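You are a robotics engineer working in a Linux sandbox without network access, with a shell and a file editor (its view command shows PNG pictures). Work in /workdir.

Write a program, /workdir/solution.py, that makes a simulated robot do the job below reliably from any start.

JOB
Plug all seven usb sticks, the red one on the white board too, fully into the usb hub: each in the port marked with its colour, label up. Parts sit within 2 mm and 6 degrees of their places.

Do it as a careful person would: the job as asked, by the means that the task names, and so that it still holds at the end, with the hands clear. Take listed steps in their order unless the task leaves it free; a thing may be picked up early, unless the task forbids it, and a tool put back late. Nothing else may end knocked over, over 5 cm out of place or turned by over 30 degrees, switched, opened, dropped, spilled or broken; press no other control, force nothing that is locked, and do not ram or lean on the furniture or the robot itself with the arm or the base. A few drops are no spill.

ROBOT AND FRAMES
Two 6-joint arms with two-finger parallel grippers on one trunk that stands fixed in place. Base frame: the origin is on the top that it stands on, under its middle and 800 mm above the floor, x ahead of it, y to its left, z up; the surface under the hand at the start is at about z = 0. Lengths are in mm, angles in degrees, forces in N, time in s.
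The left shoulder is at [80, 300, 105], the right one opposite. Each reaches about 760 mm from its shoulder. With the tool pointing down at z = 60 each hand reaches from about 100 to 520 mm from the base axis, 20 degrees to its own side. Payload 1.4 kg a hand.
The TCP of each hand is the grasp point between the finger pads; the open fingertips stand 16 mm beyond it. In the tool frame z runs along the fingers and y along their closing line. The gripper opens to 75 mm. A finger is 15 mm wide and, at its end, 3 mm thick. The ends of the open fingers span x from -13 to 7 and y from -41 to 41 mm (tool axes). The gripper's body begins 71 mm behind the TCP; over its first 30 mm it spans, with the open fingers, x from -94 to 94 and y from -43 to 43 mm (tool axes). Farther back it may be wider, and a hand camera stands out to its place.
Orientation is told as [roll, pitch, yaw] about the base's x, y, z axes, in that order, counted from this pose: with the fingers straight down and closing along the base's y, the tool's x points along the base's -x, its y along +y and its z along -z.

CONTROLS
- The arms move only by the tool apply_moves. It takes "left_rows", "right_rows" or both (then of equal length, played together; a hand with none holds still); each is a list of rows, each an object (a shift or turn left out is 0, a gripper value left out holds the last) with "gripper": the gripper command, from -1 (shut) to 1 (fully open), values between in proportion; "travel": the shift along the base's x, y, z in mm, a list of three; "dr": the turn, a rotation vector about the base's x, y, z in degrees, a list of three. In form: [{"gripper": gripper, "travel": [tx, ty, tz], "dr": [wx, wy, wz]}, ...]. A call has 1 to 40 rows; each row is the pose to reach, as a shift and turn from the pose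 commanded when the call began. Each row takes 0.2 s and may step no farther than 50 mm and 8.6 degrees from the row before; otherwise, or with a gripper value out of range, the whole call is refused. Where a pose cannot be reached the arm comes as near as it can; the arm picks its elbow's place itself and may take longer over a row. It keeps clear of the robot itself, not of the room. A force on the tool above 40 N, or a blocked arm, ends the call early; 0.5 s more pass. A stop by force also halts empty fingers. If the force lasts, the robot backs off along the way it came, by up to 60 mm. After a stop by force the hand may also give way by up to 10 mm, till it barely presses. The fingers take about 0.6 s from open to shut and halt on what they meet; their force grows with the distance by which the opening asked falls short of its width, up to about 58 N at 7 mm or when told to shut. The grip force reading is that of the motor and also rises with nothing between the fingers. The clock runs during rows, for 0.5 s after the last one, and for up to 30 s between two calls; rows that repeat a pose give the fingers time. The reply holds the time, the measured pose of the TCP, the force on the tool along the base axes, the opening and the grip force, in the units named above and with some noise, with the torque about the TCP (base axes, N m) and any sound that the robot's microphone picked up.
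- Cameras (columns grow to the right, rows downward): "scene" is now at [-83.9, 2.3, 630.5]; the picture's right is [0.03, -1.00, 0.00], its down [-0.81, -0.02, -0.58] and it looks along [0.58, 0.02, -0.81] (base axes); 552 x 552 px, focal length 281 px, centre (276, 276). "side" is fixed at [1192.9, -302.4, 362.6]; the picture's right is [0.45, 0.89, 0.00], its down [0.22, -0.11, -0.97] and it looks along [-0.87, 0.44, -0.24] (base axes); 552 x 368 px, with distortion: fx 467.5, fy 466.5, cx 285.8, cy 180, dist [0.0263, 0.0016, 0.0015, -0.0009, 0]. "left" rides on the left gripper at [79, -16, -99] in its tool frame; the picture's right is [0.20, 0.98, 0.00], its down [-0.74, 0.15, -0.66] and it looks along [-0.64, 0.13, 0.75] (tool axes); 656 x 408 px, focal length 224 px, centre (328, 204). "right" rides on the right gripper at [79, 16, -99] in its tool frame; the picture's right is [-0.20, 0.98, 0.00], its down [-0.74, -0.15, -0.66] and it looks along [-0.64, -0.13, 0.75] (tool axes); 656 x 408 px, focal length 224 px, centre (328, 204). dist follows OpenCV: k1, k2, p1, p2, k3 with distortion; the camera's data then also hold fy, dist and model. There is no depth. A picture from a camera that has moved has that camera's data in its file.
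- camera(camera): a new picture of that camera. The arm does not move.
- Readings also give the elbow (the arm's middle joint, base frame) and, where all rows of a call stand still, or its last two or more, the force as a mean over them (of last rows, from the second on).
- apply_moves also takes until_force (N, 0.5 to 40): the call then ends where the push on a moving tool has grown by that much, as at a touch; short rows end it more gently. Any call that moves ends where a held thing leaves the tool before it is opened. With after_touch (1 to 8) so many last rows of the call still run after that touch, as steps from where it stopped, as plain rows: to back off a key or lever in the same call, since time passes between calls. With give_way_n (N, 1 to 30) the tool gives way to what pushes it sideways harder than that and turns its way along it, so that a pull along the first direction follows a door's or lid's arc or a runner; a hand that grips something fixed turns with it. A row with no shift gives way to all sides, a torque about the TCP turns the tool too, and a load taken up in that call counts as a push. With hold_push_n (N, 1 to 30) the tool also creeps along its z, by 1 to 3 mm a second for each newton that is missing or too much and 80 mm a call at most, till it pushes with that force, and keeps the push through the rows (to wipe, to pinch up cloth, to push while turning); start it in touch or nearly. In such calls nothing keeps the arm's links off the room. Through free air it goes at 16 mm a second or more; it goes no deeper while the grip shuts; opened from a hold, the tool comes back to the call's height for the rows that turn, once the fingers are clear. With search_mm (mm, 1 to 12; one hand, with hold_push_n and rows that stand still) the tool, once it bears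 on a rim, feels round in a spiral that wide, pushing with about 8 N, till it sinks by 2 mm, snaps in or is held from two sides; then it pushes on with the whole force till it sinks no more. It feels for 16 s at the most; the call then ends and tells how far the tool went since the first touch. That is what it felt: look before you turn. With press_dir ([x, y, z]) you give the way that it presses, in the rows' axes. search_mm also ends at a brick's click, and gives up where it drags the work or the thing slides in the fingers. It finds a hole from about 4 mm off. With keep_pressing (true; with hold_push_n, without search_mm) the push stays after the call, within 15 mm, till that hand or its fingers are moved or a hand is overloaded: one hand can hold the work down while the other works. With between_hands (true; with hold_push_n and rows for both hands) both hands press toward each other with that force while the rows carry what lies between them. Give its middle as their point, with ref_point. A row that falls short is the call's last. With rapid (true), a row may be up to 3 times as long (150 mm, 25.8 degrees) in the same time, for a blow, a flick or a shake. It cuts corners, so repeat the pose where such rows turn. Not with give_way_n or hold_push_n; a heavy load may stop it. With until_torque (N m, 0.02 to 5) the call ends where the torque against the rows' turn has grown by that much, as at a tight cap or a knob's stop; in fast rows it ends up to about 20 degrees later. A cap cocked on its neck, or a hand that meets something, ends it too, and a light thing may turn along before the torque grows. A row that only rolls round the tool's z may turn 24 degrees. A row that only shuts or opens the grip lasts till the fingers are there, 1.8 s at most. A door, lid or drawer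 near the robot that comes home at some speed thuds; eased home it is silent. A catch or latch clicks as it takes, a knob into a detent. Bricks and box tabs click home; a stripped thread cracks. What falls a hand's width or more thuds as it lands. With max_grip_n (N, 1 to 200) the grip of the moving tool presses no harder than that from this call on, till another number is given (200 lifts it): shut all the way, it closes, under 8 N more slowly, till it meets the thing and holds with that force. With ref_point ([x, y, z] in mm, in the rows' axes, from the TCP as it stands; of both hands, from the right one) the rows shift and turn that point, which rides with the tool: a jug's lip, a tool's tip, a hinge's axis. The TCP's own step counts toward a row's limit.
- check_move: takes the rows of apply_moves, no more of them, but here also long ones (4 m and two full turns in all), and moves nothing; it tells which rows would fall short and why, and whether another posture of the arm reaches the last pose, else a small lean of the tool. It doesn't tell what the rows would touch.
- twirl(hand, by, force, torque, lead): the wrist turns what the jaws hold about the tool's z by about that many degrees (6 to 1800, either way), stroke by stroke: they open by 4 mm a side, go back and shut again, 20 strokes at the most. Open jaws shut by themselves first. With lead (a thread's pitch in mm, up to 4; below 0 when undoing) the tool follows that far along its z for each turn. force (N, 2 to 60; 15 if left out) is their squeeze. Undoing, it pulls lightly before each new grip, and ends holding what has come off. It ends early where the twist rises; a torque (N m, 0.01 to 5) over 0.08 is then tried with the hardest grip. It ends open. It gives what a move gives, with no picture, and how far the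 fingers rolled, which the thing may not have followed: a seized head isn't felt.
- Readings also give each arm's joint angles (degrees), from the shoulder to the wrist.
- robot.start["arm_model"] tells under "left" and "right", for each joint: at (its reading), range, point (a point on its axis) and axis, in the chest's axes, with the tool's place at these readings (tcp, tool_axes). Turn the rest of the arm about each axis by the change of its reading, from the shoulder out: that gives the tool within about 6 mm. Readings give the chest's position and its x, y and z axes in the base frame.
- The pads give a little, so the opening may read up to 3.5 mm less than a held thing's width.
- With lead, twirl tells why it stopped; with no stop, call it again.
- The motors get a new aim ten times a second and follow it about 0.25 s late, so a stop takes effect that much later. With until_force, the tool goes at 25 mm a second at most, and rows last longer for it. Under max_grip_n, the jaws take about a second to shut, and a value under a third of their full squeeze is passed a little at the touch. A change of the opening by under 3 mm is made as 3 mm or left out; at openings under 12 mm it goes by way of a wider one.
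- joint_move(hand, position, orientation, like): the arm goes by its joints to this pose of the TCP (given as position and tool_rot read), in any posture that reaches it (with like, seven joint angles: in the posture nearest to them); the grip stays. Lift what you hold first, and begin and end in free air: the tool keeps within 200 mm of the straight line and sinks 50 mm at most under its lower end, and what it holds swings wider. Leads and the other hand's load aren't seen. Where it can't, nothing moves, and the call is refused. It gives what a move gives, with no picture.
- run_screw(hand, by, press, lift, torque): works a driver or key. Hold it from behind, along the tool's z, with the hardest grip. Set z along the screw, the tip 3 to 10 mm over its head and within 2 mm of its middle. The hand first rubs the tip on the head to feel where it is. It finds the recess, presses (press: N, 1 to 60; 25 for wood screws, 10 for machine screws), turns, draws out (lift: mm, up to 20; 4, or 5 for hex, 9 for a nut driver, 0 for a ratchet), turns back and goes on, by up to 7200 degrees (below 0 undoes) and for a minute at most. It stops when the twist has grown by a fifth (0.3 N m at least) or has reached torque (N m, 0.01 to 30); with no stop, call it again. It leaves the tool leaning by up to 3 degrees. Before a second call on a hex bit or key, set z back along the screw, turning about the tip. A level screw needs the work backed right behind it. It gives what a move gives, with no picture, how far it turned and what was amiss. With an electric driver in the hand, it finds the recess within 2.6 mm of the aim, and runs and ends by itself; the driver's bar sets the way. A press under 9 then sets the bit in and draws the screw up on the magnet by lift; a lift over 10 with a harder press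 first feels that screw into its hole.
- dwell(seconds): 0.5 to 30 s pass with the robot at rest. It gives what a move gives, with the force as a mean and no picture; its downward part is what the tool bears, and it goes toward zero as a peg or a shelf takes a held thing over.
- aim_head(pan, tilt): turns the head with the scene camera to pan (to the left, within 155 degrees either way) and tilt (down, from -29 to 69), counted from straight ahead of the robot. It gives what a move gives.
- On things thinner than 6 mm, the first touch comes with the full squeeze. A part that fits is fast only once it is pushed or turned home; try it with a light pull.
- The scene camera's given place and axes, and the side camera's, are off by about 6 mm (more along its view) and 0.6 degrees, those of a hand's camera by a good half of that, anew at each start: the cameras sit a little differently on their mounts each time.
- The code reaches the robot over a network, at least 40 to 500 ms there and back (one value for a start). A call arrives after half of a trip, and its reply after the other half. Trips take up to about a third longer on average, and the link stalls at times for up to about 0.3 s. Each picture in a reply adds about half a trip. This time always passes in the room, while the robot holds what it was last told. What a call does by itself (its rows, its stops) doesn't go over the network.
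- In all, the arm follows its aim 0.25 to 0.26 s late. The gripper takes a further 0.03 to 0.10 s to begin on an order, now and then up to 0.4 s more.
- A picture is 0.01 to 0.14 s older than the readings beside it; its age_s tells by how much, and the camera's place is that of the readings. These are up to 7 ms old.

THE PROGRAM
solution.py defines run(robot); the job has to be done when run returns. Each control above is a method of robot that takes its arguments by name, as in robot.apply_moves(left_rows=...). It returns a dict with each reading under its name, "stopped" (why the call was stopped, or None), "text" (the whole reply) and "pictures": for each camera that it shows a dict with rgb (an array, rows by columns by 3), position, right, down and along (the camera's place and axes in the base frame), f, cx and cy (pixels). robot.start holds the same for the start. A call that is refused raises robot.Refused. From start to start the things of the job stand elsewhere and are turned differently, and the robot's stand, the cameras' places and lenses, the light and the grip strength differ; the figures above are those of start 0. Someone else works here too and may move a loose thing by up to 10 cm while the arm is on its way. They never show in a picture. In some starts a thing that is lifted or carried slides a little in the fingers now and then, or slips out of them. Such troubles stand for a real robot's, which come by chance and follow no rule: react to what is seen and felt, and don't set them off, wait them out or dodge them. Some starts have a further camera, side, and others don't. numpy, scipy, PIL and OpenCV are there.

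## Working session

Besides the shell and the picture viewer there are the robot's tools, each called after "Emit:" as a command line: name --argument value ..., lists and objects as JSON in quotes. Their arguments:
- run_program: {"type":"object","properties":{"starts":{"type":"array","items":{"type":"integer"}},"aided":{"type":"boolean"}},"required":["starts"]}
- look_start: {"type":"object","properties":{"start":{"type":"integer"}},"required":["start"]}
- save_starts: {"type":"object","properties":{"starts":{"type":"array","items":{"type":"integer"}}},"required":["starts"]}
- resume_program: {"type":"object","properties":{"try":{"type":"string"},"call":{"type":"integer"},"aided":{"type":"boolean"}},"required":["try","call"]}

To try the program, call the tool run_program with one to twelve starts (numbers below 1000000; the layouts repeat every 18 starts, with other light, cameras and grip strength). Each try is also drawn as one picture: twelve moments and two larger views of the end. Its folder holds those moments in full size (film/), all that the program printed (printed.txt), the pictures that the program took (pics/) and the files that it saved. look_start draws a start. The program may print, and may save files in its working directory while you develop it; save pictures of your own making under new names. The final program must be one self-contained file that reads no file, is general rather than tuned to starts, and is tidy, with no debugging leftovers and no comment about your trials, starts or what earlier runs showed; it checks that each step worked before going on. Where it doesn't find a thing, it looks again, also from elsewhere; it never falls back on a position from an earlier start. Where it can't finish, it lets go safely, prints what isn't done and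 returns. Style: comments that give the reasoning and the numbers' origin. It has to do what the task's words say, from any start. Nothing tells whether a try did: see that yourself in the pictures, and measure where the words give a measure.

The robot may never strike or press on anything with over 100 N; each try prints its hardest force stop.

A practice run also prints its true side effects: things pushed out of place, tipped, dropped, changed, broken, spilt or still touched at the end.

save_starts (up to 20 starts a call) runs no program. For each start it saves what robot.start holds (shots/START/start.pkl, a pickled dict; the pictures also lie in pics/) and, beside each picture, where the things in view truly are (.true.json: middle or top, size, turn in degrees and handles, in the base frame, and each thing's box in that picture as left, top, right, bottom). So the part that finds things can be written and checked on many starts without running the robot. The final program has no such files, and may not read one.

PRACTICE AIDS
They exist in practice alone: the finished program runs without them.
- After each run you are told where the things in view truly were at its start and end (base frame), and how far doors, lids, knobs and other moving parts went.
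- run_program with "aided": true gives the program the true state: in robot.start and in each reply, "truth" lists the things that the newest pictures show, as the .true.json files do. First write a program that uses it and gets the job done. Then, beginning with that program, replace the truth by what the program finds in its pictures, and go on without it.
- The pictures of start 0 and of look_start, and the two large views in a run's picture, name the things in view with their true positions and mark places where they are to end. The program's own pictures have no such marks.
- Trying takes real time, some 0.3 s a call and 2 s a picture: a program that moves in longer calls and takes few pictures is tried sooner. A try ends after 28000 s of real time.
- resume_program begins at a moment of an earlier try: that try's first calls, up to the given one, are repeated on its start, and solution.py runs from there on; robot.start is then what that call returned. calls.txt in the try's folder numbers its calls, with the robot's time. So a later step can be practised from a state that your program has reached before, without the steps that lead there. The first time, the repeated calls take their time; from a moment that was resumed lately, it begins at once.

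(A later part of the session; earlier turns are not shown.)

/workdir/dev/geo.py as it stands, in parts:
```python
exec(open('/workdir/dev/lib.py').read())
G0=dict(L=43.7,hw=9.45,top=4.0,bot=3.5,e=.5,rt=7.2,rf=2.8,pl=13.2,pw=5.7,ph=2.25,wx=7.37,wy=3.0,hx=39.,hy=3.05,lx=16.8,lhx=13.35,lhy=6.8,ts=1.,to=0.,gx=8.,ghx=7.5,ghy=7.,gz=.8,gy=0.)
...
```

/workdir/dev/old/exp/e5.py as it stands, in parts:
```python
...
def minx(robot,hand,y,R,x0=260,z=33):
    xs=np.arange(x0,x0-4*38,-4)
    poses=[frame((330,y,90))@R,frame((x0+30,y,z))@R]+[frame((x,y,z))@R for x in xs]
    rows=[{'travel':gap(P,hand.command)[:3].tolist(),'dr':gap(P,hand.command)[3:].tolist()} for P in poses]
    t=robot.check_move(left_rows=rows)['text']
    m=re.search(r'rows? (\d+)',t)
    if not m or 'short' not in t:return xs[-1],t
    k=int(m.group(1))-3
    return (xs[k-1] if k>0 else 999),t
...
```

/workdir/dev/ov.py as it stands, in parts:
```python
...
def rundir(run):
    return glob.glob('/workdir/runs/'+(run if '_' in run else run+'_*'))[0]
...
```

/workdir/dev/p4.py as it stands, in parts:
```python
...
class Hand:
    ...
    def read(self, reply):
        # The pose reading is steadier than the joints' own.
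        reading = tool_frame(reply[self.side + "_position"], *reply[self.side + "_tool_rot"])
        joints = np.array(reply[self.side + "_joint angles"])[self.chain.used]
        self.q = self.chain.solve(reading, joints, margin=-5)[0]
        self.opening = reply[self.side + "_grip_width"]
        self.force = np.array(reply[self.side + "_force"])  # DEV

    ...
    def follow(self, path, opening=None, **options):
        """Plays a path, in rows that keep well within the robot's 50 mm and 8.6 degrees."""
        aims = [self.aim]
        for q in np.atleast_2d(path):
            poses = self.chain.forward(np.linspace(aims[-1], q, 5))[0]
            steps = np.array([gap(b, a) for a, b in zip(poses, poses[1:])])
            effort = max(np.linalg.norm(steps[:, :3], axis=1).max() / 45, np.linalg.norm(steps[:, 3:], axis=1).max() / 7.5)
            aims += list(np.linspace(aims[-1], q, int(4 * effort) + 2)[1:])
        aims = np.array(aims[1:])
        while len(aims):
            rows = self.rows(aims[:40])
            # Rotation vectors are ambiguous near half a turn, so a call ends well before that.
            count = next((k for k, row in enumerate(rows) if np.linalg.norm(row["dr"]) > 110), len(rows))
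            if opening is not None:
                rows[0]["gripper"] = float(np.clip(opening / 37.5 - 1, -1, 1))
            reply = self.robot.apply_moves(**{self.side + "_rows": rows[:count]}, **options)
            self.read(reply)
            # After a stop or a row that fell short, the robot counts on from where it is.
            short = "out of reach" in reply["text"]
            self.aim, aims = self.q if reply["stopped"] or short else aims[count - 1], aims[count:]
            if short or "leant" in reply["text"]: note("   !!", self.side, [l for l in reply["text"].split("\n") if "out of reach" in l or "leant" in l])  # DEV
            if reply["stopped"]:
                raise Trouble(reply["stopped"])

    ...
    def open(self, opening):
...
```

```bash
cd /workdir; cat dev/p5.py dev/rec.py
```

```text
# ---------------------------------------------------------------------------- planning

ON_HUB = HUB_SIZE[2] + 4.25  # height of the middle of a stick that lies on the hub
PORT = "port"


def hand_points(opening):
    """Points along the edges of both fingers, up to their roots, and on the camera."""
    roots = np.array([(10, 0, -55), (10, 23, -55), (-50, 0, -38), (-50, 12, -38)])
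    fronts = np.array([(-92, 0, -47), (-92, 23, -47)])
    edges = [np.linspace(a, b, 8).reshape(-1, 3) for a, b in ((BLADE[:4], BLADE[4:]), (BLADE[4:], roots), (roots[2:], fronts))]
    return np.vstack([*fingers(np.vstack(edges), opening), (94, -25, -85), (94, 25, -85)])


def clearance(tools, opening, boxes):
    """How far the hand keeps from some boxes (frame, half sizes), for a stack of tool poses."""
    least = np.full(tools.shape[:-2], np.inf)
    for T, half in boxes:
        beyond = np.abs(carry_each(inv(T) @ tools, hand_points(opening))) - half
        distance = np.linalg.norm(np.maximum(beyond, 0), axis=-1) + np.minimum(beyond.max(-1), 0)
        least = np.minimum(least, distance.min(-1))
    return least


def stick_box(S):
    return S @ frame((STICK_MIDDLE, 0, 0)), ((BODY_LENGTH + PLUG_LENGTH) / 2, BODY_HALF_WIDTH, BODY_HALF_HEIGHT)


class Grip:
    """A way to hold a stick; pose is the tool's pose in the stick's frame.

    At turn 0 the fingers' wedges point toward the plug, at 180 toward the tail, and at 90 either
    way the fingers close on the stick's ends. A rolled grip pinches two opposite long edges of
    the body, which friction holds up to about 45 degrees. It lets the wrist stand aside where
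    a port lies close in front of the arm's foot.
    """

    def __init__(self, turn, pitch, roll=0):
        self.roll, self.endwise = roll, abs(turn) == 90
        self.opening, self.release = (75, 70) if self.endwise else (30, 27) if roll else (40, 28)
        self.widths = (50, 60) if self.endwise else (16, 23)
        # At turn 0 the hold is just so far back that the wedges stay off the hub's upper edge.
        x = STICK_MIDDLE if self.endwise else -17 if turn else np.clip(-34 - pitch / 2 - abs(roll) / 5, -37, -31)
        depth = 2 + 0.15 * abs(roll) if roll else BODY_HALF_HEIGHT
        tool = tool_frame((0, 0, 0), 0, pitch, turn)
        pad = carry(tool, TIP - (pitch / 10, 0, 0))
        tool[:3, 3] = x - pad[0], -pad[1], -depth - carry(tool, BLADE)[:, 2].min()
        self.pose = frame(roll=roll) @ tool
        self.cost = abs(pitch + 8) / 80 + abs(roll) / 40 + 0.6 * self.endwise
        self.name = (turn, pitch, roll)  # DEV


GRIPS = ([Grip(turn, pitch) for turn in (0, 180, 90, -90) for pitch in (18, 6, -8, -18, -28, -36, -42)]
         + [Grip(0, pitch, side * roll) for side in (1, -1) for roll in (16, 24, 31, 37, 42, 46) for pitch in (-14, -7, 0, 6)])


class Planner:
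    """Finds the cheapest series of carries that takes a stick to its port.

    No one grip serves for every stick, and neither arm reaches everywhere, so a stick may be
    put down on the hub's top, a place known to be clear, and taken again another way. Costs
    count in carries; a row of them holds one for each hand and grip.
    """

    def __init__(self, hub):
        self.hub = hub
        self.ways = [(hand, grip) for hand in hub.hands for grip in GRIPS]
        self.doubts, self.reachable = {}, set()
        rolls = np.sign([grip.roll for _, grip in self.ways])
        ys = np.arange(-135, 136, 30)
        # The stick's weight acts about 19 mm behind its front face.
        flat = [frame((HUB_SIZE[0] / 2, y, ON_HUB), yaw=yaw) @ frame((19, 0, 0)) for y in ys for yaw in range(0, 360, 30)]
        # For a rolled grip the tail lies aslant over the front edge, so that one finger can pass below it.
        edge = [(frame((0, y + 10 * side, ON_HUB), yaw=-45 * side) @ frame((27, 0, 0)), side) for y in ys for side in (1, -1)]
        self.places = hub.pose @ np.array(flat + [S for S, _ in edge])
        self.costs = self.reach_costs(self.places)
        self.costs[:, rolls == 0] += self.room_costs(self.places, [], 5)[:, rolls == 0]
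        self.costs[len(flat):] += 0.15
        sides = np.array([0] * len(flat) + [side for _, side in edge])
        self.costs[(rolls != 0) & (rolls != sides[:, None])] = np.inf

    def reach_costs(self, sticks):
        """Rows of costs for being near the limits of an arm."""
        tools, rows = sticks[:, None] @ np.array([grip.pose for grip in GRIPS]), []
        for hand in self.hub.hands:
            q, miss = hand.joints_for(tools)
            slack = np.minimum(q - hand.chain.low, hand.chain.high - q)
            camera = (tools @ hand.mount)[..., :2, 3]
            cost = (np.maximum(0, 1 - slack / 12) ** 2).sum(-1) + [grip.cost for grip in GRIPS]
            # The camera must keep about 100 mm from the arm's foot and 60 from the trunk.
            for centre, room in ((hand.chain.foot, 135), ((0, 0), 95)):
                cost += np.maximum(0, room - np.linalg.norm(camera - centre, axis=-1)) / 60
            cost += np.maximum(0, -hand.outward * tools[..., 1, 3]) / 250
            rows.append(np.where(miss < 0.5, cost, np.inf))
        return np.hstack(rows)

    def room_costs(self, sticks, others, lift, ported=False):
        """Rows of costs for coming near the table, the hub and other sticks.

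        Fingertips are meant to touch what the stick lies on, so the hand counts as lifted a little.
        """
        boxes = [(frame((0, 0, -100)), (2000, 2000, 100)), *map(stick_box, others),
                 (self.hub.pose @ frame((HUB_SIZE[0] / 2, 0, 0)), (HUB_SIZE[0] / 2, HUB_SIZE[1] / 2, HUB_SIZE[2]))]
        room = np.stack([clearance(raised(sticks @ grip.pose, lift), grip.release if ported else grip.opening, boxes)
                         for grip in GRIPS], -1)
        return np.tile(np.where(room > 0, np.maximum(0, 1 - room / 4.5) * 0.7, np.inf), 2)

    def source(self, S, others):
        """The name of the place where a stick lies, and its row of costs."""
        for k, place in enumerate(self.places):
            if np.linalg.norm(middle_of(place) - middle_of(S)) < 6 and abs(wrap(heading(place) - heading(S))) < 8:
                return k, self.costs[k]
        row = (self.reach_costs(S[None]) + self.room_costs(S[None], others, 5))[0]
        # Wide open fingers may meet something unknown; rolled ones would meet what the stick lies on.
        row += [np.inf if grip.roll else 2.0 * grip.endwise for _, grip in self.ways]
        return tuple(np.round(np.r_[middle_of(S)[:2] / 15, heading(S) / 15])), row

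    def doubt(self, place, hand, grip, cost=1.5):
        """Makes a way of holding less likely to be chosen again at a place."""
        self.doubts.setdefault(place, np.zeros(len(self.ways)))[self.ways.index((hand, grip))] += cost

    def plan(self, S, colour, others, ready=None):
        """The first carry as (hand, grip, place, pose there), or None if there is no way.

        The places are named as in source, and a port by its colour. The carry ready, for
        which a hand is already over the stick, is preferred.
        """
        seat = self.hub.pose @ self.hub.port(colour)
        start, first = self.source(S, others)
        names, poses = [*range(len(self.places)), start, colour], [*self.places, S, seat]
        rows = np.vstack([self.costs, first, self.reach_costs(seat[None]) + self.room_costs(seat[None], others, 0, True)])
        rows[-1, [grip.endwise or grip.pose[0, 0] > 0 for _, grip in self.ways]] = np.inf
        rows[-2] -= [0.4 * (way == ready) for way in self.ways]
        while True:
            carries = self.cheapest(rows + [self.doubts.get(name, np.zeros(len(self.ways))) for name in names])
            if carries is None:
                return None
            # The robot's own check has the last word; the port is the likeliest to fail it.
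            stops = [(node, way) for way, *nodes in carries for node in nodes][::-1]
            for node, way in stops:
                if (names[node], way) not in self.reachable:
                    if not self.in_reach(*self.ways[way], poses[node], names[node] == colour):
                        note("   blocked", names[node], self.ways[way][0].side, self.ways[way][1].name, quiet=True)  # DEV
                        self.doubt(names[node], *self.ways[way], np.inf)
                        break
                    self.reachable.add((names[node], way))
            else:
                note("  plan", [(self.ways[w][0].side, self.ways[w][1].name, names[b] if b == len(names) - 1 else show(inv(self.hub.pose) @ poses[b])[[1, 5]].round().tolist()) for w, a, b in carries], quiet=True)  # DEV
                way, _, end = carries[0]
                return (*self.ways[way], names[end], poses[end])

    @staticmethod
    def cheapest(rows):
        """The carries (way, from, to) that lead from the last row but one to the last, five at most."""
        total, steps = np.full(len(rows), np.inf), []
        total[-2] = 0
        for _ in range(5):
            taken = total[:, None] + rows + 1
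            brought = taken.min(0) + rows
            total = brought.min(1)
            steps.append((taken.argmin(0), brought.argmin(1), total[-1]))
            total[-2:] = np.inf
        count = int(np.argmin([cost for _, _, cost in steps]))
        if not np.isfinite(steps[count][2]):
            return None
        carries, end = [], len(rows) - 1
        for origins, ways, _ in steps[count::-1]:
            carries.insert(0, (ways[end], origins[ways[end]], end))
            end = carries[0][1]
        return carries

    def in_reach(self, hand, grip, S, ported):
        """Whether the robot gets there, with some play to all sides, and can push at a port."""
        start = -PLUG_LENGTH - 8 if ported else 0
        tools = S @ np.array([frame((x, y, 0)) for x, y in ((start - 4, 0), (start, 5), (start, -5), (4, 0))]) @ grip.pose
        path = hand.joints_for(tools)[0]
        if ported:
            path = np.vstack([path, path[-1] + hand.lead(path[-1], S[:3, 3], 30 * S[:3, 0])])
        # The other arm may be what is in the way.
        return (hand.route(tools[0], path) is not None
                or hand.partner.park() and hand.route(tools[0], path) is not None)


# dev only
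import pickle, time
np.set_printoptions(suppress=True, linewidth=190)
REC = None
class Recorder:
    def __init__(self, robot):
        global REC
        REC = self
        self._r = robot; self.start = robot.start; self.Refused = robot.Refused; self.log = [('start', {}, robot.start)]
        self.kept = []; self.lines = []; self.shots = 0; self.calls = 0; self.t = 0; self.truth = None; self.t0 = time.time()
    def __getattr__(self, name):
        f = getattr(self._r, name)
        def call(**k):
            o = f(**k); self.calls += name != 'check_move'; self.t = o.get('t', self.t)
            if name == 'camera': self.shots += 1; self.truth = o.get('truth')
            self.log.append((name, k, {**{a: b for a, b in o.items() if a != 'pictures'}, 'call': self.calls,
                                       'pictures': {c: {a: b for a, b in p.items() if a != 'rgb'} for c, p in o.get('pictures', {}).items()}}))
            return o
        return call
    def save(self):
        print('real', round(time.time() - self.t0), 'cpu', round(time.process_time()), 'calls', self.calls, 'pics', self.shots)
        pickle.dump(self.log, open('log.pkl', 'wb')); pickle.dump(self.kept, open('kept.pkl', 'wb')); open('notes.txt', 'w').write('\n'.join(self.lines) + '\n')
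def note(*a, quiet=False):
    line = ' '.join(map(str, a)).replace('np.float64', '').replace('array', '')
    REC.lines.append('%4d %5.0f ' % (REC.calls, REC.t) + line)
    if not quiet: print(REC.calls, line)
def keep(tag, view, **data):
    REC.kept.append(dict(data, tag=tag, call=view.call, truth=view.truth, pose=view.pose, f=view.f, centre=view.centre, hidden=cv2.imencode('.png', view.hidden)[1]))
_init = View.__init__
def _view(self, *a):
    _init(self, *a); self.call, self.truth = REC.calls, REC.truth
View.__init__ = _view
def rpy(T): return Rotation.from_matrix(T[:3, :3]).as_euler('xyz', degrees=True)
def show(T): return np.r_[T[:3, 3], rpy(T)].round(2)
```

```bash
cd /workdir; cat dev/p6.py; cat dev/lib.py dev/ov.py
```

```text
# ---------------------------------------------------------------------------- the job

# Where a hand looks out over its half of the table: bearing, radius and turn as in Hand.at_station.
LOOKOUTS = ((10, 400, 10), (0, 260, -100), (-20, 300, 10), (-40, 260, -90), (-60, 300, 10))
SEATED = PLUG_LENGTH - 1.4  # the pictures give a seated plug's depth 0.4 mm short, give or take 0.4


class Lost(Trouble):
    """A stick is not where it was thought to be."""


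def back(T, distance):
    """A tool pose, drawn back along the fingers."""
    return T @ frame((0, 0, -distance))


def lying(S):
    return stick_at(middle_of(S), heading(S))


class Job:
    def __init__(self, robot):
        self.robot = robot
        self.hands = [Hand(robot, side) for side in ("left", "right")]
        self.hands[0].partner, self.hands[1].partner = self.hands[::-1]
        self.sticks, self.leads, self.views, self.plugged = {}, {}, [], []

    def scene(self):
        picture = self.robot.camera(camera="scene")["pictures"]["scene"]
        return View(picture, camera_pose(picture))

    def others(self, colour):
        return [S for name, S in self.sticks.items() if name != colour]

    def measure_hub(self):
        found = find_hub(self.scene())
        for pan, tilt in ((0, 55), (20, 50), (-20, 50), (0, 68)):
            if found is None:
                for hand in self.hands:
                    hand.park()
                self.robot.aim_head(pan=pan, tilt=tilt)
                found = find_hub(self.scene())
        if found is None:
            raise Trouble("the hub was not found")
        self.hub = HubSurvey(self.hands, *found)
        for hand in self.hands:
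            if not (self.hub.calibrate(hand) or self.hub.calibrate(hand)):
                raise Trouble(f"the {hand.side} hand's camera does not make out the hub")
        self.planner = Planner(self.hub)

    # ------------------------------------------------------------------------ finding sticks

    def survey(self, shift=0):
        """Pictures of the whole table; shift moves the lookouts, for a new angle."""
        for hand in self.hands:
            hand.park()
        self.views, self.leads = [self.scene()], {}
        for hand in self.hands:
            for bearing, radius, turn in LOOKOUTS:
                with contextlib.suppress(Trouble):
                    # Nearly shut fingers hide least.
                    hand.travel(hand.at_station(bearing + shift, radius + shift, 135, -5, turn), 20)
                    self.views.append(hand.look())
            hand.park()
        for view in self.views: keep("survey", view)  # DEV

    def blind(self):
        return [self.hub.corners, *(carry(self.sticks[colour], stick_corners(2)) for colour in self.plugged)]

    def leads_for(self, colour):
        """The places where the survey shows something like this stick, likeliest first."""
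        if colour not in self.leads:
            found = []
            for view in self.views:
                camera = view.pose[:3, 3]
                for x, y in itertools.product((130, 370, 610), (-330, -90, 150, 390)):
                    # The white board, 13 mm thick, lies far out on the left.
                    centre = np.array([x, y, 17 if x > 500 and y > 0 else 4])
                    # Beyond 5.5 mm a pixel a stick is only a speck.
                    if np.sum((camera - centre) ** 2) / (view.f * camera[2]) < 5.5:
                        found += find_sticks(view, colour, centre, 125, self.blind())
            groups = []
            for score, S in sorted(found, key=lambda entry: -entry[0]):
                group = next((g for g in groups if np.linalg.norm(middle_of(g[1]) - middle_of(S)) < 35), None)
                if group is None:
                    groups.append(group := [0.0, S])
                group[0] += max(0.0, score - 0.4) ** 2
            groups.sort(key=lambda g: -g[0])
            self.leads[colour] = [S for weight, S in groups[:4] if weight > 0.15 * groups[0][0]]
            note("leads", colour, [(round(w, 2), *middle_of(S)[:2].round().tolist(), round(heading(S))) for w, S in groups[:3]], quiet=True)  # DEV
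        return self.leads[colour]

    def search(self, colour, shift):
        """The next place to look for a stick; where none is left, the table is surveyed anew."""
        if not self.leads_for(colour):
            self.survey(shift)
        if not self.leads_for(colour):
            raise Lost("it is nowhere to be seen")
        return self.leads[colour].pop(0)

    def spot(self, hand, colour):
        """Finds a stick from 70 mm above where it should be; it may have been moved by 100 mm."""
        view, S = hand.look(), self.sticks[colour]
        on_hub = S[2, 3] > 35
        found = find_sticks(view, colour, middle_of(S), 30 if on_hub else 125, () if on_hub else self.blind())
        keep("spot", view, colour=colour, S=S, found=found)  # DEV
        note("  spot", colour, [(round(score, 2), *(middle_of(T) - middle_of(S))[:2].round().tolist(), round(wrap(heading(T) - heading(S)))) for score, T in found], quiet=True)  # DEV
        if found and found[0][0] > 0.6:
            fit = fit_stick(view, inv(view.pose) @ found[0][1], colour, (8, 8, 4, 1, 1, 6))
            if fit is not None:
                return lying(view.pose @ fit[0])
        raise Lost("it is not where it seemed to be")

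    def inspect(self, hand, colour):
        """The exact pose of the stick that lies just below the fingertips."""
        view, S = hand.look(), self.sticks[colour]
        guesses = [inv(view.pose) @ stick_at(middle_of(S), heading(S) + turn) for turn in (-4, 0, 4)]
        score, T = max((match_stick(view, T, colour, 9) for T in guesses), key=lambda match: match[0])
        fit = fit_stick(view, T, colour, (5, 5, 3, 0.7, 0.7, 4)) if score > 0.33 else None
        keep("inspect", view, colour=colour, S=S, fit=fit)  # DEV
        note("  inspect", colour, round(score, 2), fit and (round(fit[2], 2), offset(inv(S) @ view.pose @ fit[0]).round(1)), quiet=True)  # DEV
        if fit is None:
            raise Trouble("it is no longer under the hand")
        return lying(view.pose @ fit[0])

    def see_by_hub(self, hand, colour, S, play):
        """A stick near the pose S, and the hub, from one picture, so that the arm's errors cancel.

        play (mm) says how far the stick may be from S; it may be pitched by twice as many degrees.
        """
        view = hand.look()
        prior = inv(view.pose) @ S
        pivot = frame((-30, 0, 0))
        guesses = [prior @ pivot @ frame(pitch=pitch) @ inv(pivot) for pitch in (0, -2 * play, 2 * play)]
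        matches = [match_stick(view, T, colour, 2 * play, 0.6) for T in guesses]
        score, T = max(matches, key=lambda match: match[0] + 0.03 * (match is matches[0]))
        fit = fit_stick(view, T, colour, np.array([1, 0.5, 0.5, 1, 2, 1]) * play, prior)
        keep("both", view, colour=colour, S=S, fit=fit, held=hand.held, play=play)  # DEV
        if fit is None:
            raise Trouble("the stick is not to be seen")
        view.hide(fit[0], stick_corners(1), 2)
        for name in self.plugged:
            view.hide(inv(view.pose) @ self.sticks[name], stick_corners(1), 2)
        seen = fit_hub(view, inv(view.pose) @ self.hub.pose, self.hub.marks, 16)
        hub = self.hub.pose if seen is None else view.pose @ seen[0]
        note("  both", colour, round(score, 2), round(fit[2], 2), "slip", offset(inv(prior) @ fit[0]).round(1), "hub", seen and round(seen[2], 1), offset(inv(self.hub.pose @ self.hub.port(colour)) @ hub @ self.hub.port(colour)).round(1), "tip", offset(inv(hub @ self.hub.port(colour)) @ view.pose @ fit[0] @ frame((PLUG_LENGTH, 0, 0))).round(1), quiet=True)  # DEV
        return view.pose @ fit[0], hub

    def see_load(self, hand, colour, grip, play):
        """Checks that the stick is still held and measures how. Returns the hub's pose."""
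        if not grip.widths[0] < hand.opening < grip.widths[1]:
            raise Trouble("the stick has slipped")
        S, hub = self.see_by_hub(hand, colour, hand.pose @ hand.held, play)
        hand.held = inv(hand.pose) @ S
        return hub

    # ------------------------------------------------------------------------ handling sticks

    def approach(self, colour):
        """Brings a hand over a stick, set for its next carry, and returns that carry."""
        ready = None
        for _ in range(5):
            carry_ = self.planner.plan(self.sticks[colour], colour, self.others(colour), ready)
            if carry_ is None:
                raise Lost("there is no way to take it to its port")
            hand, grip = carry_[:2]
            over = back(self.sticks[colour] @ grip.pose, 70)
            if (hand, grip) == ready and np.abs(gap(over, hand.pose)).max() < 20:
                return carry_
            hand.partner.park()
            hand.travel(over, grip.opening)
            self.sticks[colour], ready = self.spot(hand, colour), (hand, grip)
        raise Trouble("it does not stay in one place")

    def grasp(self, hand, grip, S, press):
        """Goes down to a stick, press mm beyond touching what it lies on, and shuts gently on it."""
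        path = hand.line(raised(S @ grip.pose, -press), 8)
        hand.follow(np.vstack([path[:-1], path[-1] + WIGGLE]))
        # The fingers centre and straighten the stick; the other errors of the hold remain.
        error = offset(inv(S @ grip.pose) @ hand.pose)
        hand.close((5, 15, 200))
        note("  grasp", error.round(1), hand.opening, hand.force, quiet=True)  # DEV
        if not grip.widths[0] < hand.opening < grip.widths[1]:
            raise Trouble(f"the fingers shut to {hand.opening} mm")
        hand.held = inv(grip.pose @ nudge(error * (1, 0, 1, 0, 1, 0)))

    def pick_up(self, hand, colour, grip):
        for _ in range(3):
            S = self.sticks[colour]
            hand.settle(back(S @ grip.pose, 24))
            self.sticks[colour] = self.inspect(hand, colour)
            if np.abs(gap(self.sticks[colour], S)).max() < 5:
                break
        self.grasp(hand, grip, self.sticks[colour], 0 if grip.roll else 1.5)
        hand.follow(hand.line(raised(hand.pose, 15), 6))

    def put_down(self, hand, colour, grip, place):
        hand.travel(raised(place @ inv(hand.held), 20))
        hand.settle(raised(place @ inv(hand.held), 12))
        seen = self.see_load(hand, colour, grip, 4) @ inv(self.hub.pose) @ place
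        self.set_down(hand, grip, seen if place[2, 3] > 35 else place)
        self.sticks[colour] = place

    def set_down(self, hand, grip, S):
        path = hand.line(raised(S @ inv(hand.held), -1.5), 5)
        hand.follow(np.vstack([path[:-1], path[-1] + WIGGLE]))
        note("  set", gap(S @ inv(hand.held), hand.pose).round(1), hand.force, quiet=True)  # DEV
        self.let_go(hand, grip)

    def let_go(self, hand, grip):
        hand.open(grip.release)
        hand.follow(hand.line(back(hand.true_pose(hand.aim), 24), 6))

    def press(self, hand, port, steps):
        """Leads the held plug's tip through steps of (depth, y, z, push in N, shake) at a port."""
        steps = np.array(steps, float)
        tips = np.array([port @ frame(step[:3]) for step in steps])
        q = hand.joints_for(tips @ inv(hand.held @ frame((PLUG_LENGTH, 0, 0))), hand.q)[0]
        hand.follow(q + hand.lead(q, port[:3, 3], steps[:, 3:4] * port[:3, 0]) + steps[:, 4:] * SHAKE)

    def see_plug(self, hand, colour, grip, play=2):
        """The port's pose, and where the held plug's tip is in it."""
        port = self.see_load(hand, colour, grip, play) @ self.hub.port(colour)
        return port, carry(inv(port) @ hand.pose @ hand.held, (PLUG_LENGTH, 0, 0))

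    def enter(self, hand, colour, grip):
        """Works the plug into the mouth of its port, and returns the port's pose.

        The mouth takes the plug from about 1 mm off, and friction keeps the arm from being so
        exact. So the tip is rubbed to and fro over the mouth under a push of 2 N.
        """
        def before(port, distance):
            return port @ frame((-PLUG_LENGTH - distance, 0, 0)) @ inv(hand.held)

        port = self.hub.pose @ self.hub.port(colour)
        hand.travel(raised(before(port, 10), 40))
        self.see_load(hand, colour, grip, 4)
        hand.follow(hand.line(before(port, 10), 12))
        for attempt in range(4):
            hand.settle(before(port, 6))
            port, _ = self.see_plug(hand, colour, grip)
            hand.settle(before(port, 3), tolerance=2)
            touch = [(depth, 0, 0, push, (-1) ** k)
                     for k, (depth, push) in enumerate(((-2, 0), (-1, 0), (0, 0), (1, 0), (2, 0.7), (2, 1.5), (2, 2)))]
            k = np.arange(31 + 15 * attempt)
            across = (5 + attempt / 2) * np.minimum(1, (k + 4) / 16) * np.sin(k * np.pi / 3)
            upward = (3.5 + attempt / 2) * np.sin(2 * np.pi * k / k[-1])
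            rub = [(2, y, z, 2 + attempt / 2, 0.7 * (-1) ** i) for i, (y, z) in enumerate(zip(across, upward))]
            self.press(hand, port, touch + rub + [(3, 0, 0, 3, shake) for shake in (1, -1, 0)])
            felt = carry(inv(port) @ hand.pose @ hand.held, (PLUG_LENGTH, 0, 0))  # DEV
            seen, tip = self.see_plug(hand, colour, grip)
            note("  swept", colour, felt.round(1), tip.round(1), hand.force, quiet=attempt == 0)  # DEV
            if tip[0] > 2.2 and np.abs(tip[1:]).max() < 2.5:
                # Plug and port are now in line, so the plug's place is the best measure of the port's.
                return port @ frame(carry(inv(port) @ hand.pose @ hand.held, (PLUG_LENGTH, 0, 0)) * (0, 1, 1))
            self.press(hand, port, [(depth, 0, 0, 0, (-1) ** depth) for depth in range(1, -6, -1)])
        raise Trouble("the plug does not find the port")

    def push_home(self, hand, colour, grip, port):
        """Pushes till the picture shows the plug seated; about 0.7 of the push asked arrives."""
        last, depth = 3, 0
        for push in (24, 30, 36):
            ramp = np.linspace(last, push, 10)
            self.press(hand, port, [(PLUG_LENGTH, 0, 0, force, (-1) ** k) for k, force in enumerate(np.r_[ramp, [push] * 4])])
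            last, depth = push, self.see_plug(hand, colour, grip)[1][0]
            note("  pushed", colour, push, round(depth, 1), hand.force, quiet=push == 24)  # DEV
            if depth > SEATED:
                break
        self.press(hand, port, [(max(depth, 4), 0, 0, force, (-1) ** k * (force > 0))
                                for k, force in enumerate(np.linspace(last, 0, 12))])
        self.let_go(hand, grip)
        self.sticks[colour] = self.hub.pose @ self.hub.port(colour)
        self.plugged.append(colour)

    def depth_of(self, hand, colour):
        """How deep a stick that has been let go sits in its port."""
        S, hub = self.see_by_hub(hand, colour, self.sticks[colour], 3)
        return carry(inv(hub @ self.hub.port(colour)) @ S, (PLUG_LENGTH, 0, 0))[0]

    def recover(self, hand, colour, grip):
        """After trouble: a stick that is still held goes back where it was taken from."""
        if hand.held is not None and hand.opening > 5:
            hand.follow(hand.line(frame(-15 * (hand.pose @ hand.held)[:3, 0]) @ hand.pose, 5))
            hand.travel(raised(self.sticks[colour] @ inv(hand.held), 12))
            self.set_down(hand, grip, self.sticks[colour])
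            return
        if hand.held is not None:
            # It fell out on the way, so most likely it lies below the hand.
            self.sticks[colour], self.leads[colour] = stick_at((*hand.pose[:2, 3], 4), heading(hand.pose @ hand.held)), []
        self.let_go(hand, grip)

    def carry_on(self, colour):
        """One carry of a stick toward its port."""
        hand, grip, place, pose = self.approach(colour)
        start = self.planner.source(self.sticks[colour], [])[0]
        note(colour, hand.side, grip.name, "to", place, quiet=True)  # DEV
        try:
            self.pick_up(hand, colour, grip)
            if place != colour:
                return self.put_down(hand, colour, grip, pose)
            self.push_home(hand, colour, grip, self.enter(hand, colour, grip))
            depth = self.depth_of(hand, colour)
            note(colour, "in", round(depth, 1), hand.side, grip.name)  # DEV
        except Trouble as trouble:
            note("!!", colour, hand.side, grip.name, place, trouble)  # DEV
            self.planner.doubt(start if hand.held is None else place, hand, grip, 0.6)
            self.recover(hand, colour, grip)

    def plug(self, colour):
        for attempt in range(16):
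            try:
                if colour not in self.sticks:
                    self.sticks[colour] = self.search(colour, 7 * (attempt % 3 - 1))
                self.carry_on(colour)
            except Lost as trouble:
                note("!! lost", colour, trouble)  # DEV
                self.sticks.pop(colour, None)
            except Trouble as trouble:
                note("!! trouble", colour, trouble)  # DEV
            if colour in self.plugged:
                return

    def run(self):
        self.measure_hub()
        self.survey()
        for colour in COLOURS:
            if self.leads_for(colour):
                self.sticks[colour] = self.leads[colour].pop(0)

        def under_ports(colour):
            x, y, _ = carry(inv(self.hub.pose), middle_of(self.sticks.get(colour, frame((1000, 0, 0)))))
            return -120 < x < 0 and abs(y) < HUB_SIZE[1] / 2 + 40

        # Sticks that lie in front of the hub go first, before plugged ones stand out over them.
        for colour in sorted(self.hub.order, key=under_ports, reverse=True):
            self.plug(colour)


def run(robot):
    robot = Recorder(robot)  # DEV
    job = Job(robot)
    try:
        job.run()
    except Trouble as trouble:
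        print("Stopped:", trouble)
    except BaseException:  # DEV
        robot.save(); raise  # DEV
    for hand in job.hands:
        with contextlib.suppress(Trouble):
            hand.park()
    missing = [colour for colour in COLOURS if colour not in job.plugged]
    print("Not plugged in: " + ", ".join(missing) if missing else "All seven sticks are plugged in.")
    robot.save()  # DEV
import os;os.environ.setdefault('OPENBLAS_NUM_THREADS','1')
import pickle,sys,json,glob,time
for _p in sorted(glob.glob('/workdir/dev/p[0-9].py')):exec(compile(open(_p).read(),_p,'exec'))
np.set_printoptions(suppress=True,linewidth=190)
def rpy(T):return Rotation.from_matrix(T[:3,:3]).as_euler('xyz',degrees=True)
def show(T):return np.r_[T[:3,3],rpy(T)].round(1)
def note(*a,quiet=False):print(*a)
def keep(*a,**k):pass
exec(open('/workdir/dev/ov.py').read())
def crop(im,uv,half=(80,70),sc=3):
    u,v=np.round(uv).astype(int);i=cv2.copyMakeBorder(np.clip(im,0,255).astype(np.uint8),200,200,200,200,0)
    return cv2.resize(i[v+200-half[1]:v+200+half[1],u+200-half[0]:u+200+half[0]],None,fx=sc,fy=sc,interpolation=cv2.INTER_CUBIC)
def sheet(o,cols,path='/tmp/m.png'):
    H=max(i.shape[0] for i in o);W=max(i.shape[1] for i in o);o=[np.pad(i,((0,H-i.shape[0]),(0,W-i.shape[1]),(0,0))) for i in o]
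    while len(o)%cols:o.append(o[0]*0)
    cv2.imwrite(path,np.vstack([np.hstack(o[i:i+cols]) for i in range(0,len(o),cols)])[...,::-1])
class Replay:
    """stands in for the robot when going through a log"""
    def __init__(s,L):s.start=L[0][2];s.pic=None
    def camera(s,camera):return s.pic
def views(run,tags=None):
    if '_' not in run:run+='_*'
    """yields (tag,hand,view) for every hand picture, with the calibration redone"""
    L=pickle.load(open(glob.glob(f'/workdir/runs/{run}/log.pkl')[0],'rb'));rb=Replay(L);hands=[Hand(rb,s) for s in('left','right')]
    p=rb.start['pictures']['scene'];hub=HubSurvey(hands,*find_hub(View(p,camera_pose(p))));out=[];n0={}
    for n,k,o in L[1:]:
        if 'left_position' in o:
            for h in hands:h.read(o)
        if n.startswith('camera') and k['camera']!='scene':
            h=hands[k['camera']=='right'];rb.pic=o;V=h.look();V.tool=h.pose;V.opening=h.opening;V.cam=h.camera_in_tool();V.q=h.q;V.side=h.side
            if n.endswith(':cal'):hub.sight(h,V,20 if h.side in n0 else 35);n0[h.side]=1
            else:out.append((n[7:],V))
    return out,hub,hands
def loadD():
    D=pickle.load(open('/tmp/D.pkl','rb'))
    def mk(d):
        V=View.__new__(View);V.__dict__.update(d);V.rgb=V.rgb.astype(np.float32);return V
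    for s in D:D[s]['views']=[mk(d) for d in D[s]['views']];D[s]['scene']=mk(D[s]['scene'])
    return D
def tpose(t):return frame(t['centre'],yaw=t['yaw']+180)@frame((-STICK_MIDDLE,0,0))
def rundir(run):
    return glob.glob('/workdir/runs/'+(run if '_' in run else run+'_*'))[0]
def kept(run,tag=None,colour=None,calls=None):
    """the views that a run kept"""
    d=rundir(run);out=[]
    for k in pickle.load(open(d+'/kept.pkl','rb')):
        if tag and k['tag'] not in tag or colour and k.get('colour')!=colour or calls and k['call'] not in calls:continue
        V=View.__new__(View);V.__dict__.update(k);V.hidden=cv2.imdecode(k['hidden'],0);V.run=run
        V.file=PICS.setdefault(d,picmap(d) if d not in PICS else None)[k['call']];V.rgb=cv2.imread(V.file)[...,::-1].astype(np.float32);out.append(V)
    return out
PICS={}
def picmap(d):
    L=pickle.load(open(d+'/log.pkl','rb'));calls=[o['call'] for n,k,o in L if n=='camera']
    files=sorted((f for f in glob.glob(d+'/pics/*.png') if not os.path.basename(f).startswith('000_')),key=lambda f:int(os.path.basename(f).split('_')[0]))
    return dict(zip(calls,files))
def overlay(V,T,colour,half=(60,60),sc=3,gamma=.7,draw=True):
    uv=V.project(T,(-15,0,0));im=crop(255*(np.clip(V.rgb,0,255)/255)**gamma,uv,half,sc).copy();o=np.round(uv)-half
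    if draw:
        for (x0,x1,hw,z) in((-BODY_LENGTH,0,BODY_HALF_WIDTH,4),(0,PLUG_LENGTH,PLUG_HALF_WIDTH,1.9),(LABEL_X-13.3,LABEL_X+13.3,6.8,4)):
            for p in(V.project(T,[(x0,hw,z),(x1,hw,z),(x1,-hw,z),(x0,-hw,z)])-o+.5)*sc-.5:cv2.circle(im,tuple(np.round(p).astype(int).tolist()),1,(255,0,255),-1)
    cv2.putText(im,str(getattr(V,'call','')),(3,14),0,.5,(255,255,0));return im
def near_truth(V,S):
    t=[x for x in V.truth or [] if x['name']=='usb stick'];return min(t,key=lambda x:np.linalg.norm(x['centre']-middle_of(S))) if t else None
```

```bash
cd /workdir; cat > /tmp/a.py <<'E'
exec(open('/workdir/dev/lib.py').read())
L=pickle.load(open(rundir('017')+'/log.pkl','rb'))
import collections
print(collections.Counter(n for n,k,o in L))
print('rows',sum(len(k.get('left_rows',k.get('right_rows',[]))) for n,k,o in L if n=='apply_moves'))
for i,(n,k,o) in enumerate(L):
    if n=='apply_moves' and o['stopped'] and 'blocked' in o['stopped']:
        print(o['call'],o['stopped'],'|',o['text'][:500].replace('\n',' / '))
        c=0
        for n2,k2,o2 in L[i-3:i+12]:
            if n2=='apply_moves':
                s='left' if 'left_rows' in k2 else 'right';r=k2[s+'_rows']
                print('  ',o2['call'],len(r),np.round(r[-1]['travel']),np.round(r[-1]['dr']),o2[s+'_position'],o2[s+'_tool_rot'],o2[s+'_force'],o2[s+'_grip_width'],o2['stopped'])
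E
python3 /tmp/a.py; tail -3 runs/017*/printed.txt | cut -c1-200; grep -n real runs/017*/printed.txt
```

```text
Counter({'check_move': 596, 'apply_moves': 426, 'camera': 212, 'start': 1})
rows 5648
553 stopped in row 14 (right hand): the arm was blocked; the commanded pose is now the measured one | t: 1519.0 / left_position: [297.7, 416.1, 99.8] / left_tool_rot: [-14.2, 7.1, 19.4] / left_force: [-0.4, -0.7, -0.9] / left_moment: [0.0, 0.0, 0.03] / left_grip_width: 74.9 / left_grasp_force: 0.1 / left_joint angles: [-31.7, 16.7, 0.0, 94.0, 79.2, 77.7, -12.6] / left_elbow: [142.1, 349.9, 358.0] / right_position: [230.1, 131.7, 45.7] / right_tool_rot: [2.7, -2.3, -1.8] / right_force: [-2.4, 0.0, 1.1] / right_moment: [-0.2, -0.14, 0.06] / right_grip_width: 18.3 / right_grasp_force: 52.2 / right_joint angles: [63.9, 47.4, 0.0
   551 14 [112. -10.  19.] [  4. -15.  -9.] [236.4, 131.0, 43.3] [1.4, -6.5, -1.8] [-16.5, 1.9, -1.8] 18.3 None
   553 14 [28. -6.  7.] [ 1. -4. -3.] [230.1, 131.7, 45.7] [2.7, -2.3, -1.8] [-2.4, 0.0, 1.1] 18.3 stopped in row 14 (right hand): the arm was blocked; the commanded pose is now the measured one
   554 3 [-15.   0.   1.] [-0.  0.  0.] [225.8, 134.3, 44.6] [2.4, -5.6, -2.1] [3.3, 8.4, 0.5] 18.3 None
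   555 35 [ 184. -259.  -21.] [ 1. -8. 76.] [225.7, 131.0, 48.3] [12.1, -11.6, -3.6] [-2.3, -4.5, -5.4] 19.1 stopped in row 11 (right hand): the force on the tool passed its limit at 40 N (the readings are from after the stop); the commanded pose is now the measured one
   556 7 [0. 0. 0.] [0. 0. 0.] [297.5, 416.0, 99.8] [-14.2, 7.1, 19.4] [0.1, 0.3, 0.0] 74.9 None
   557 29 [ 167. -282.   33.] [ -6. -14.  74.] [390.5, -154.3, 89.2] [-0.7, -17.6, 74.2] [0.6, -0.2, 1.9] 40.2 None
Refused: row 1 steps farther than a row can; nothing moved
67:real 2396 cpu 315 calls 638 pics 212
```

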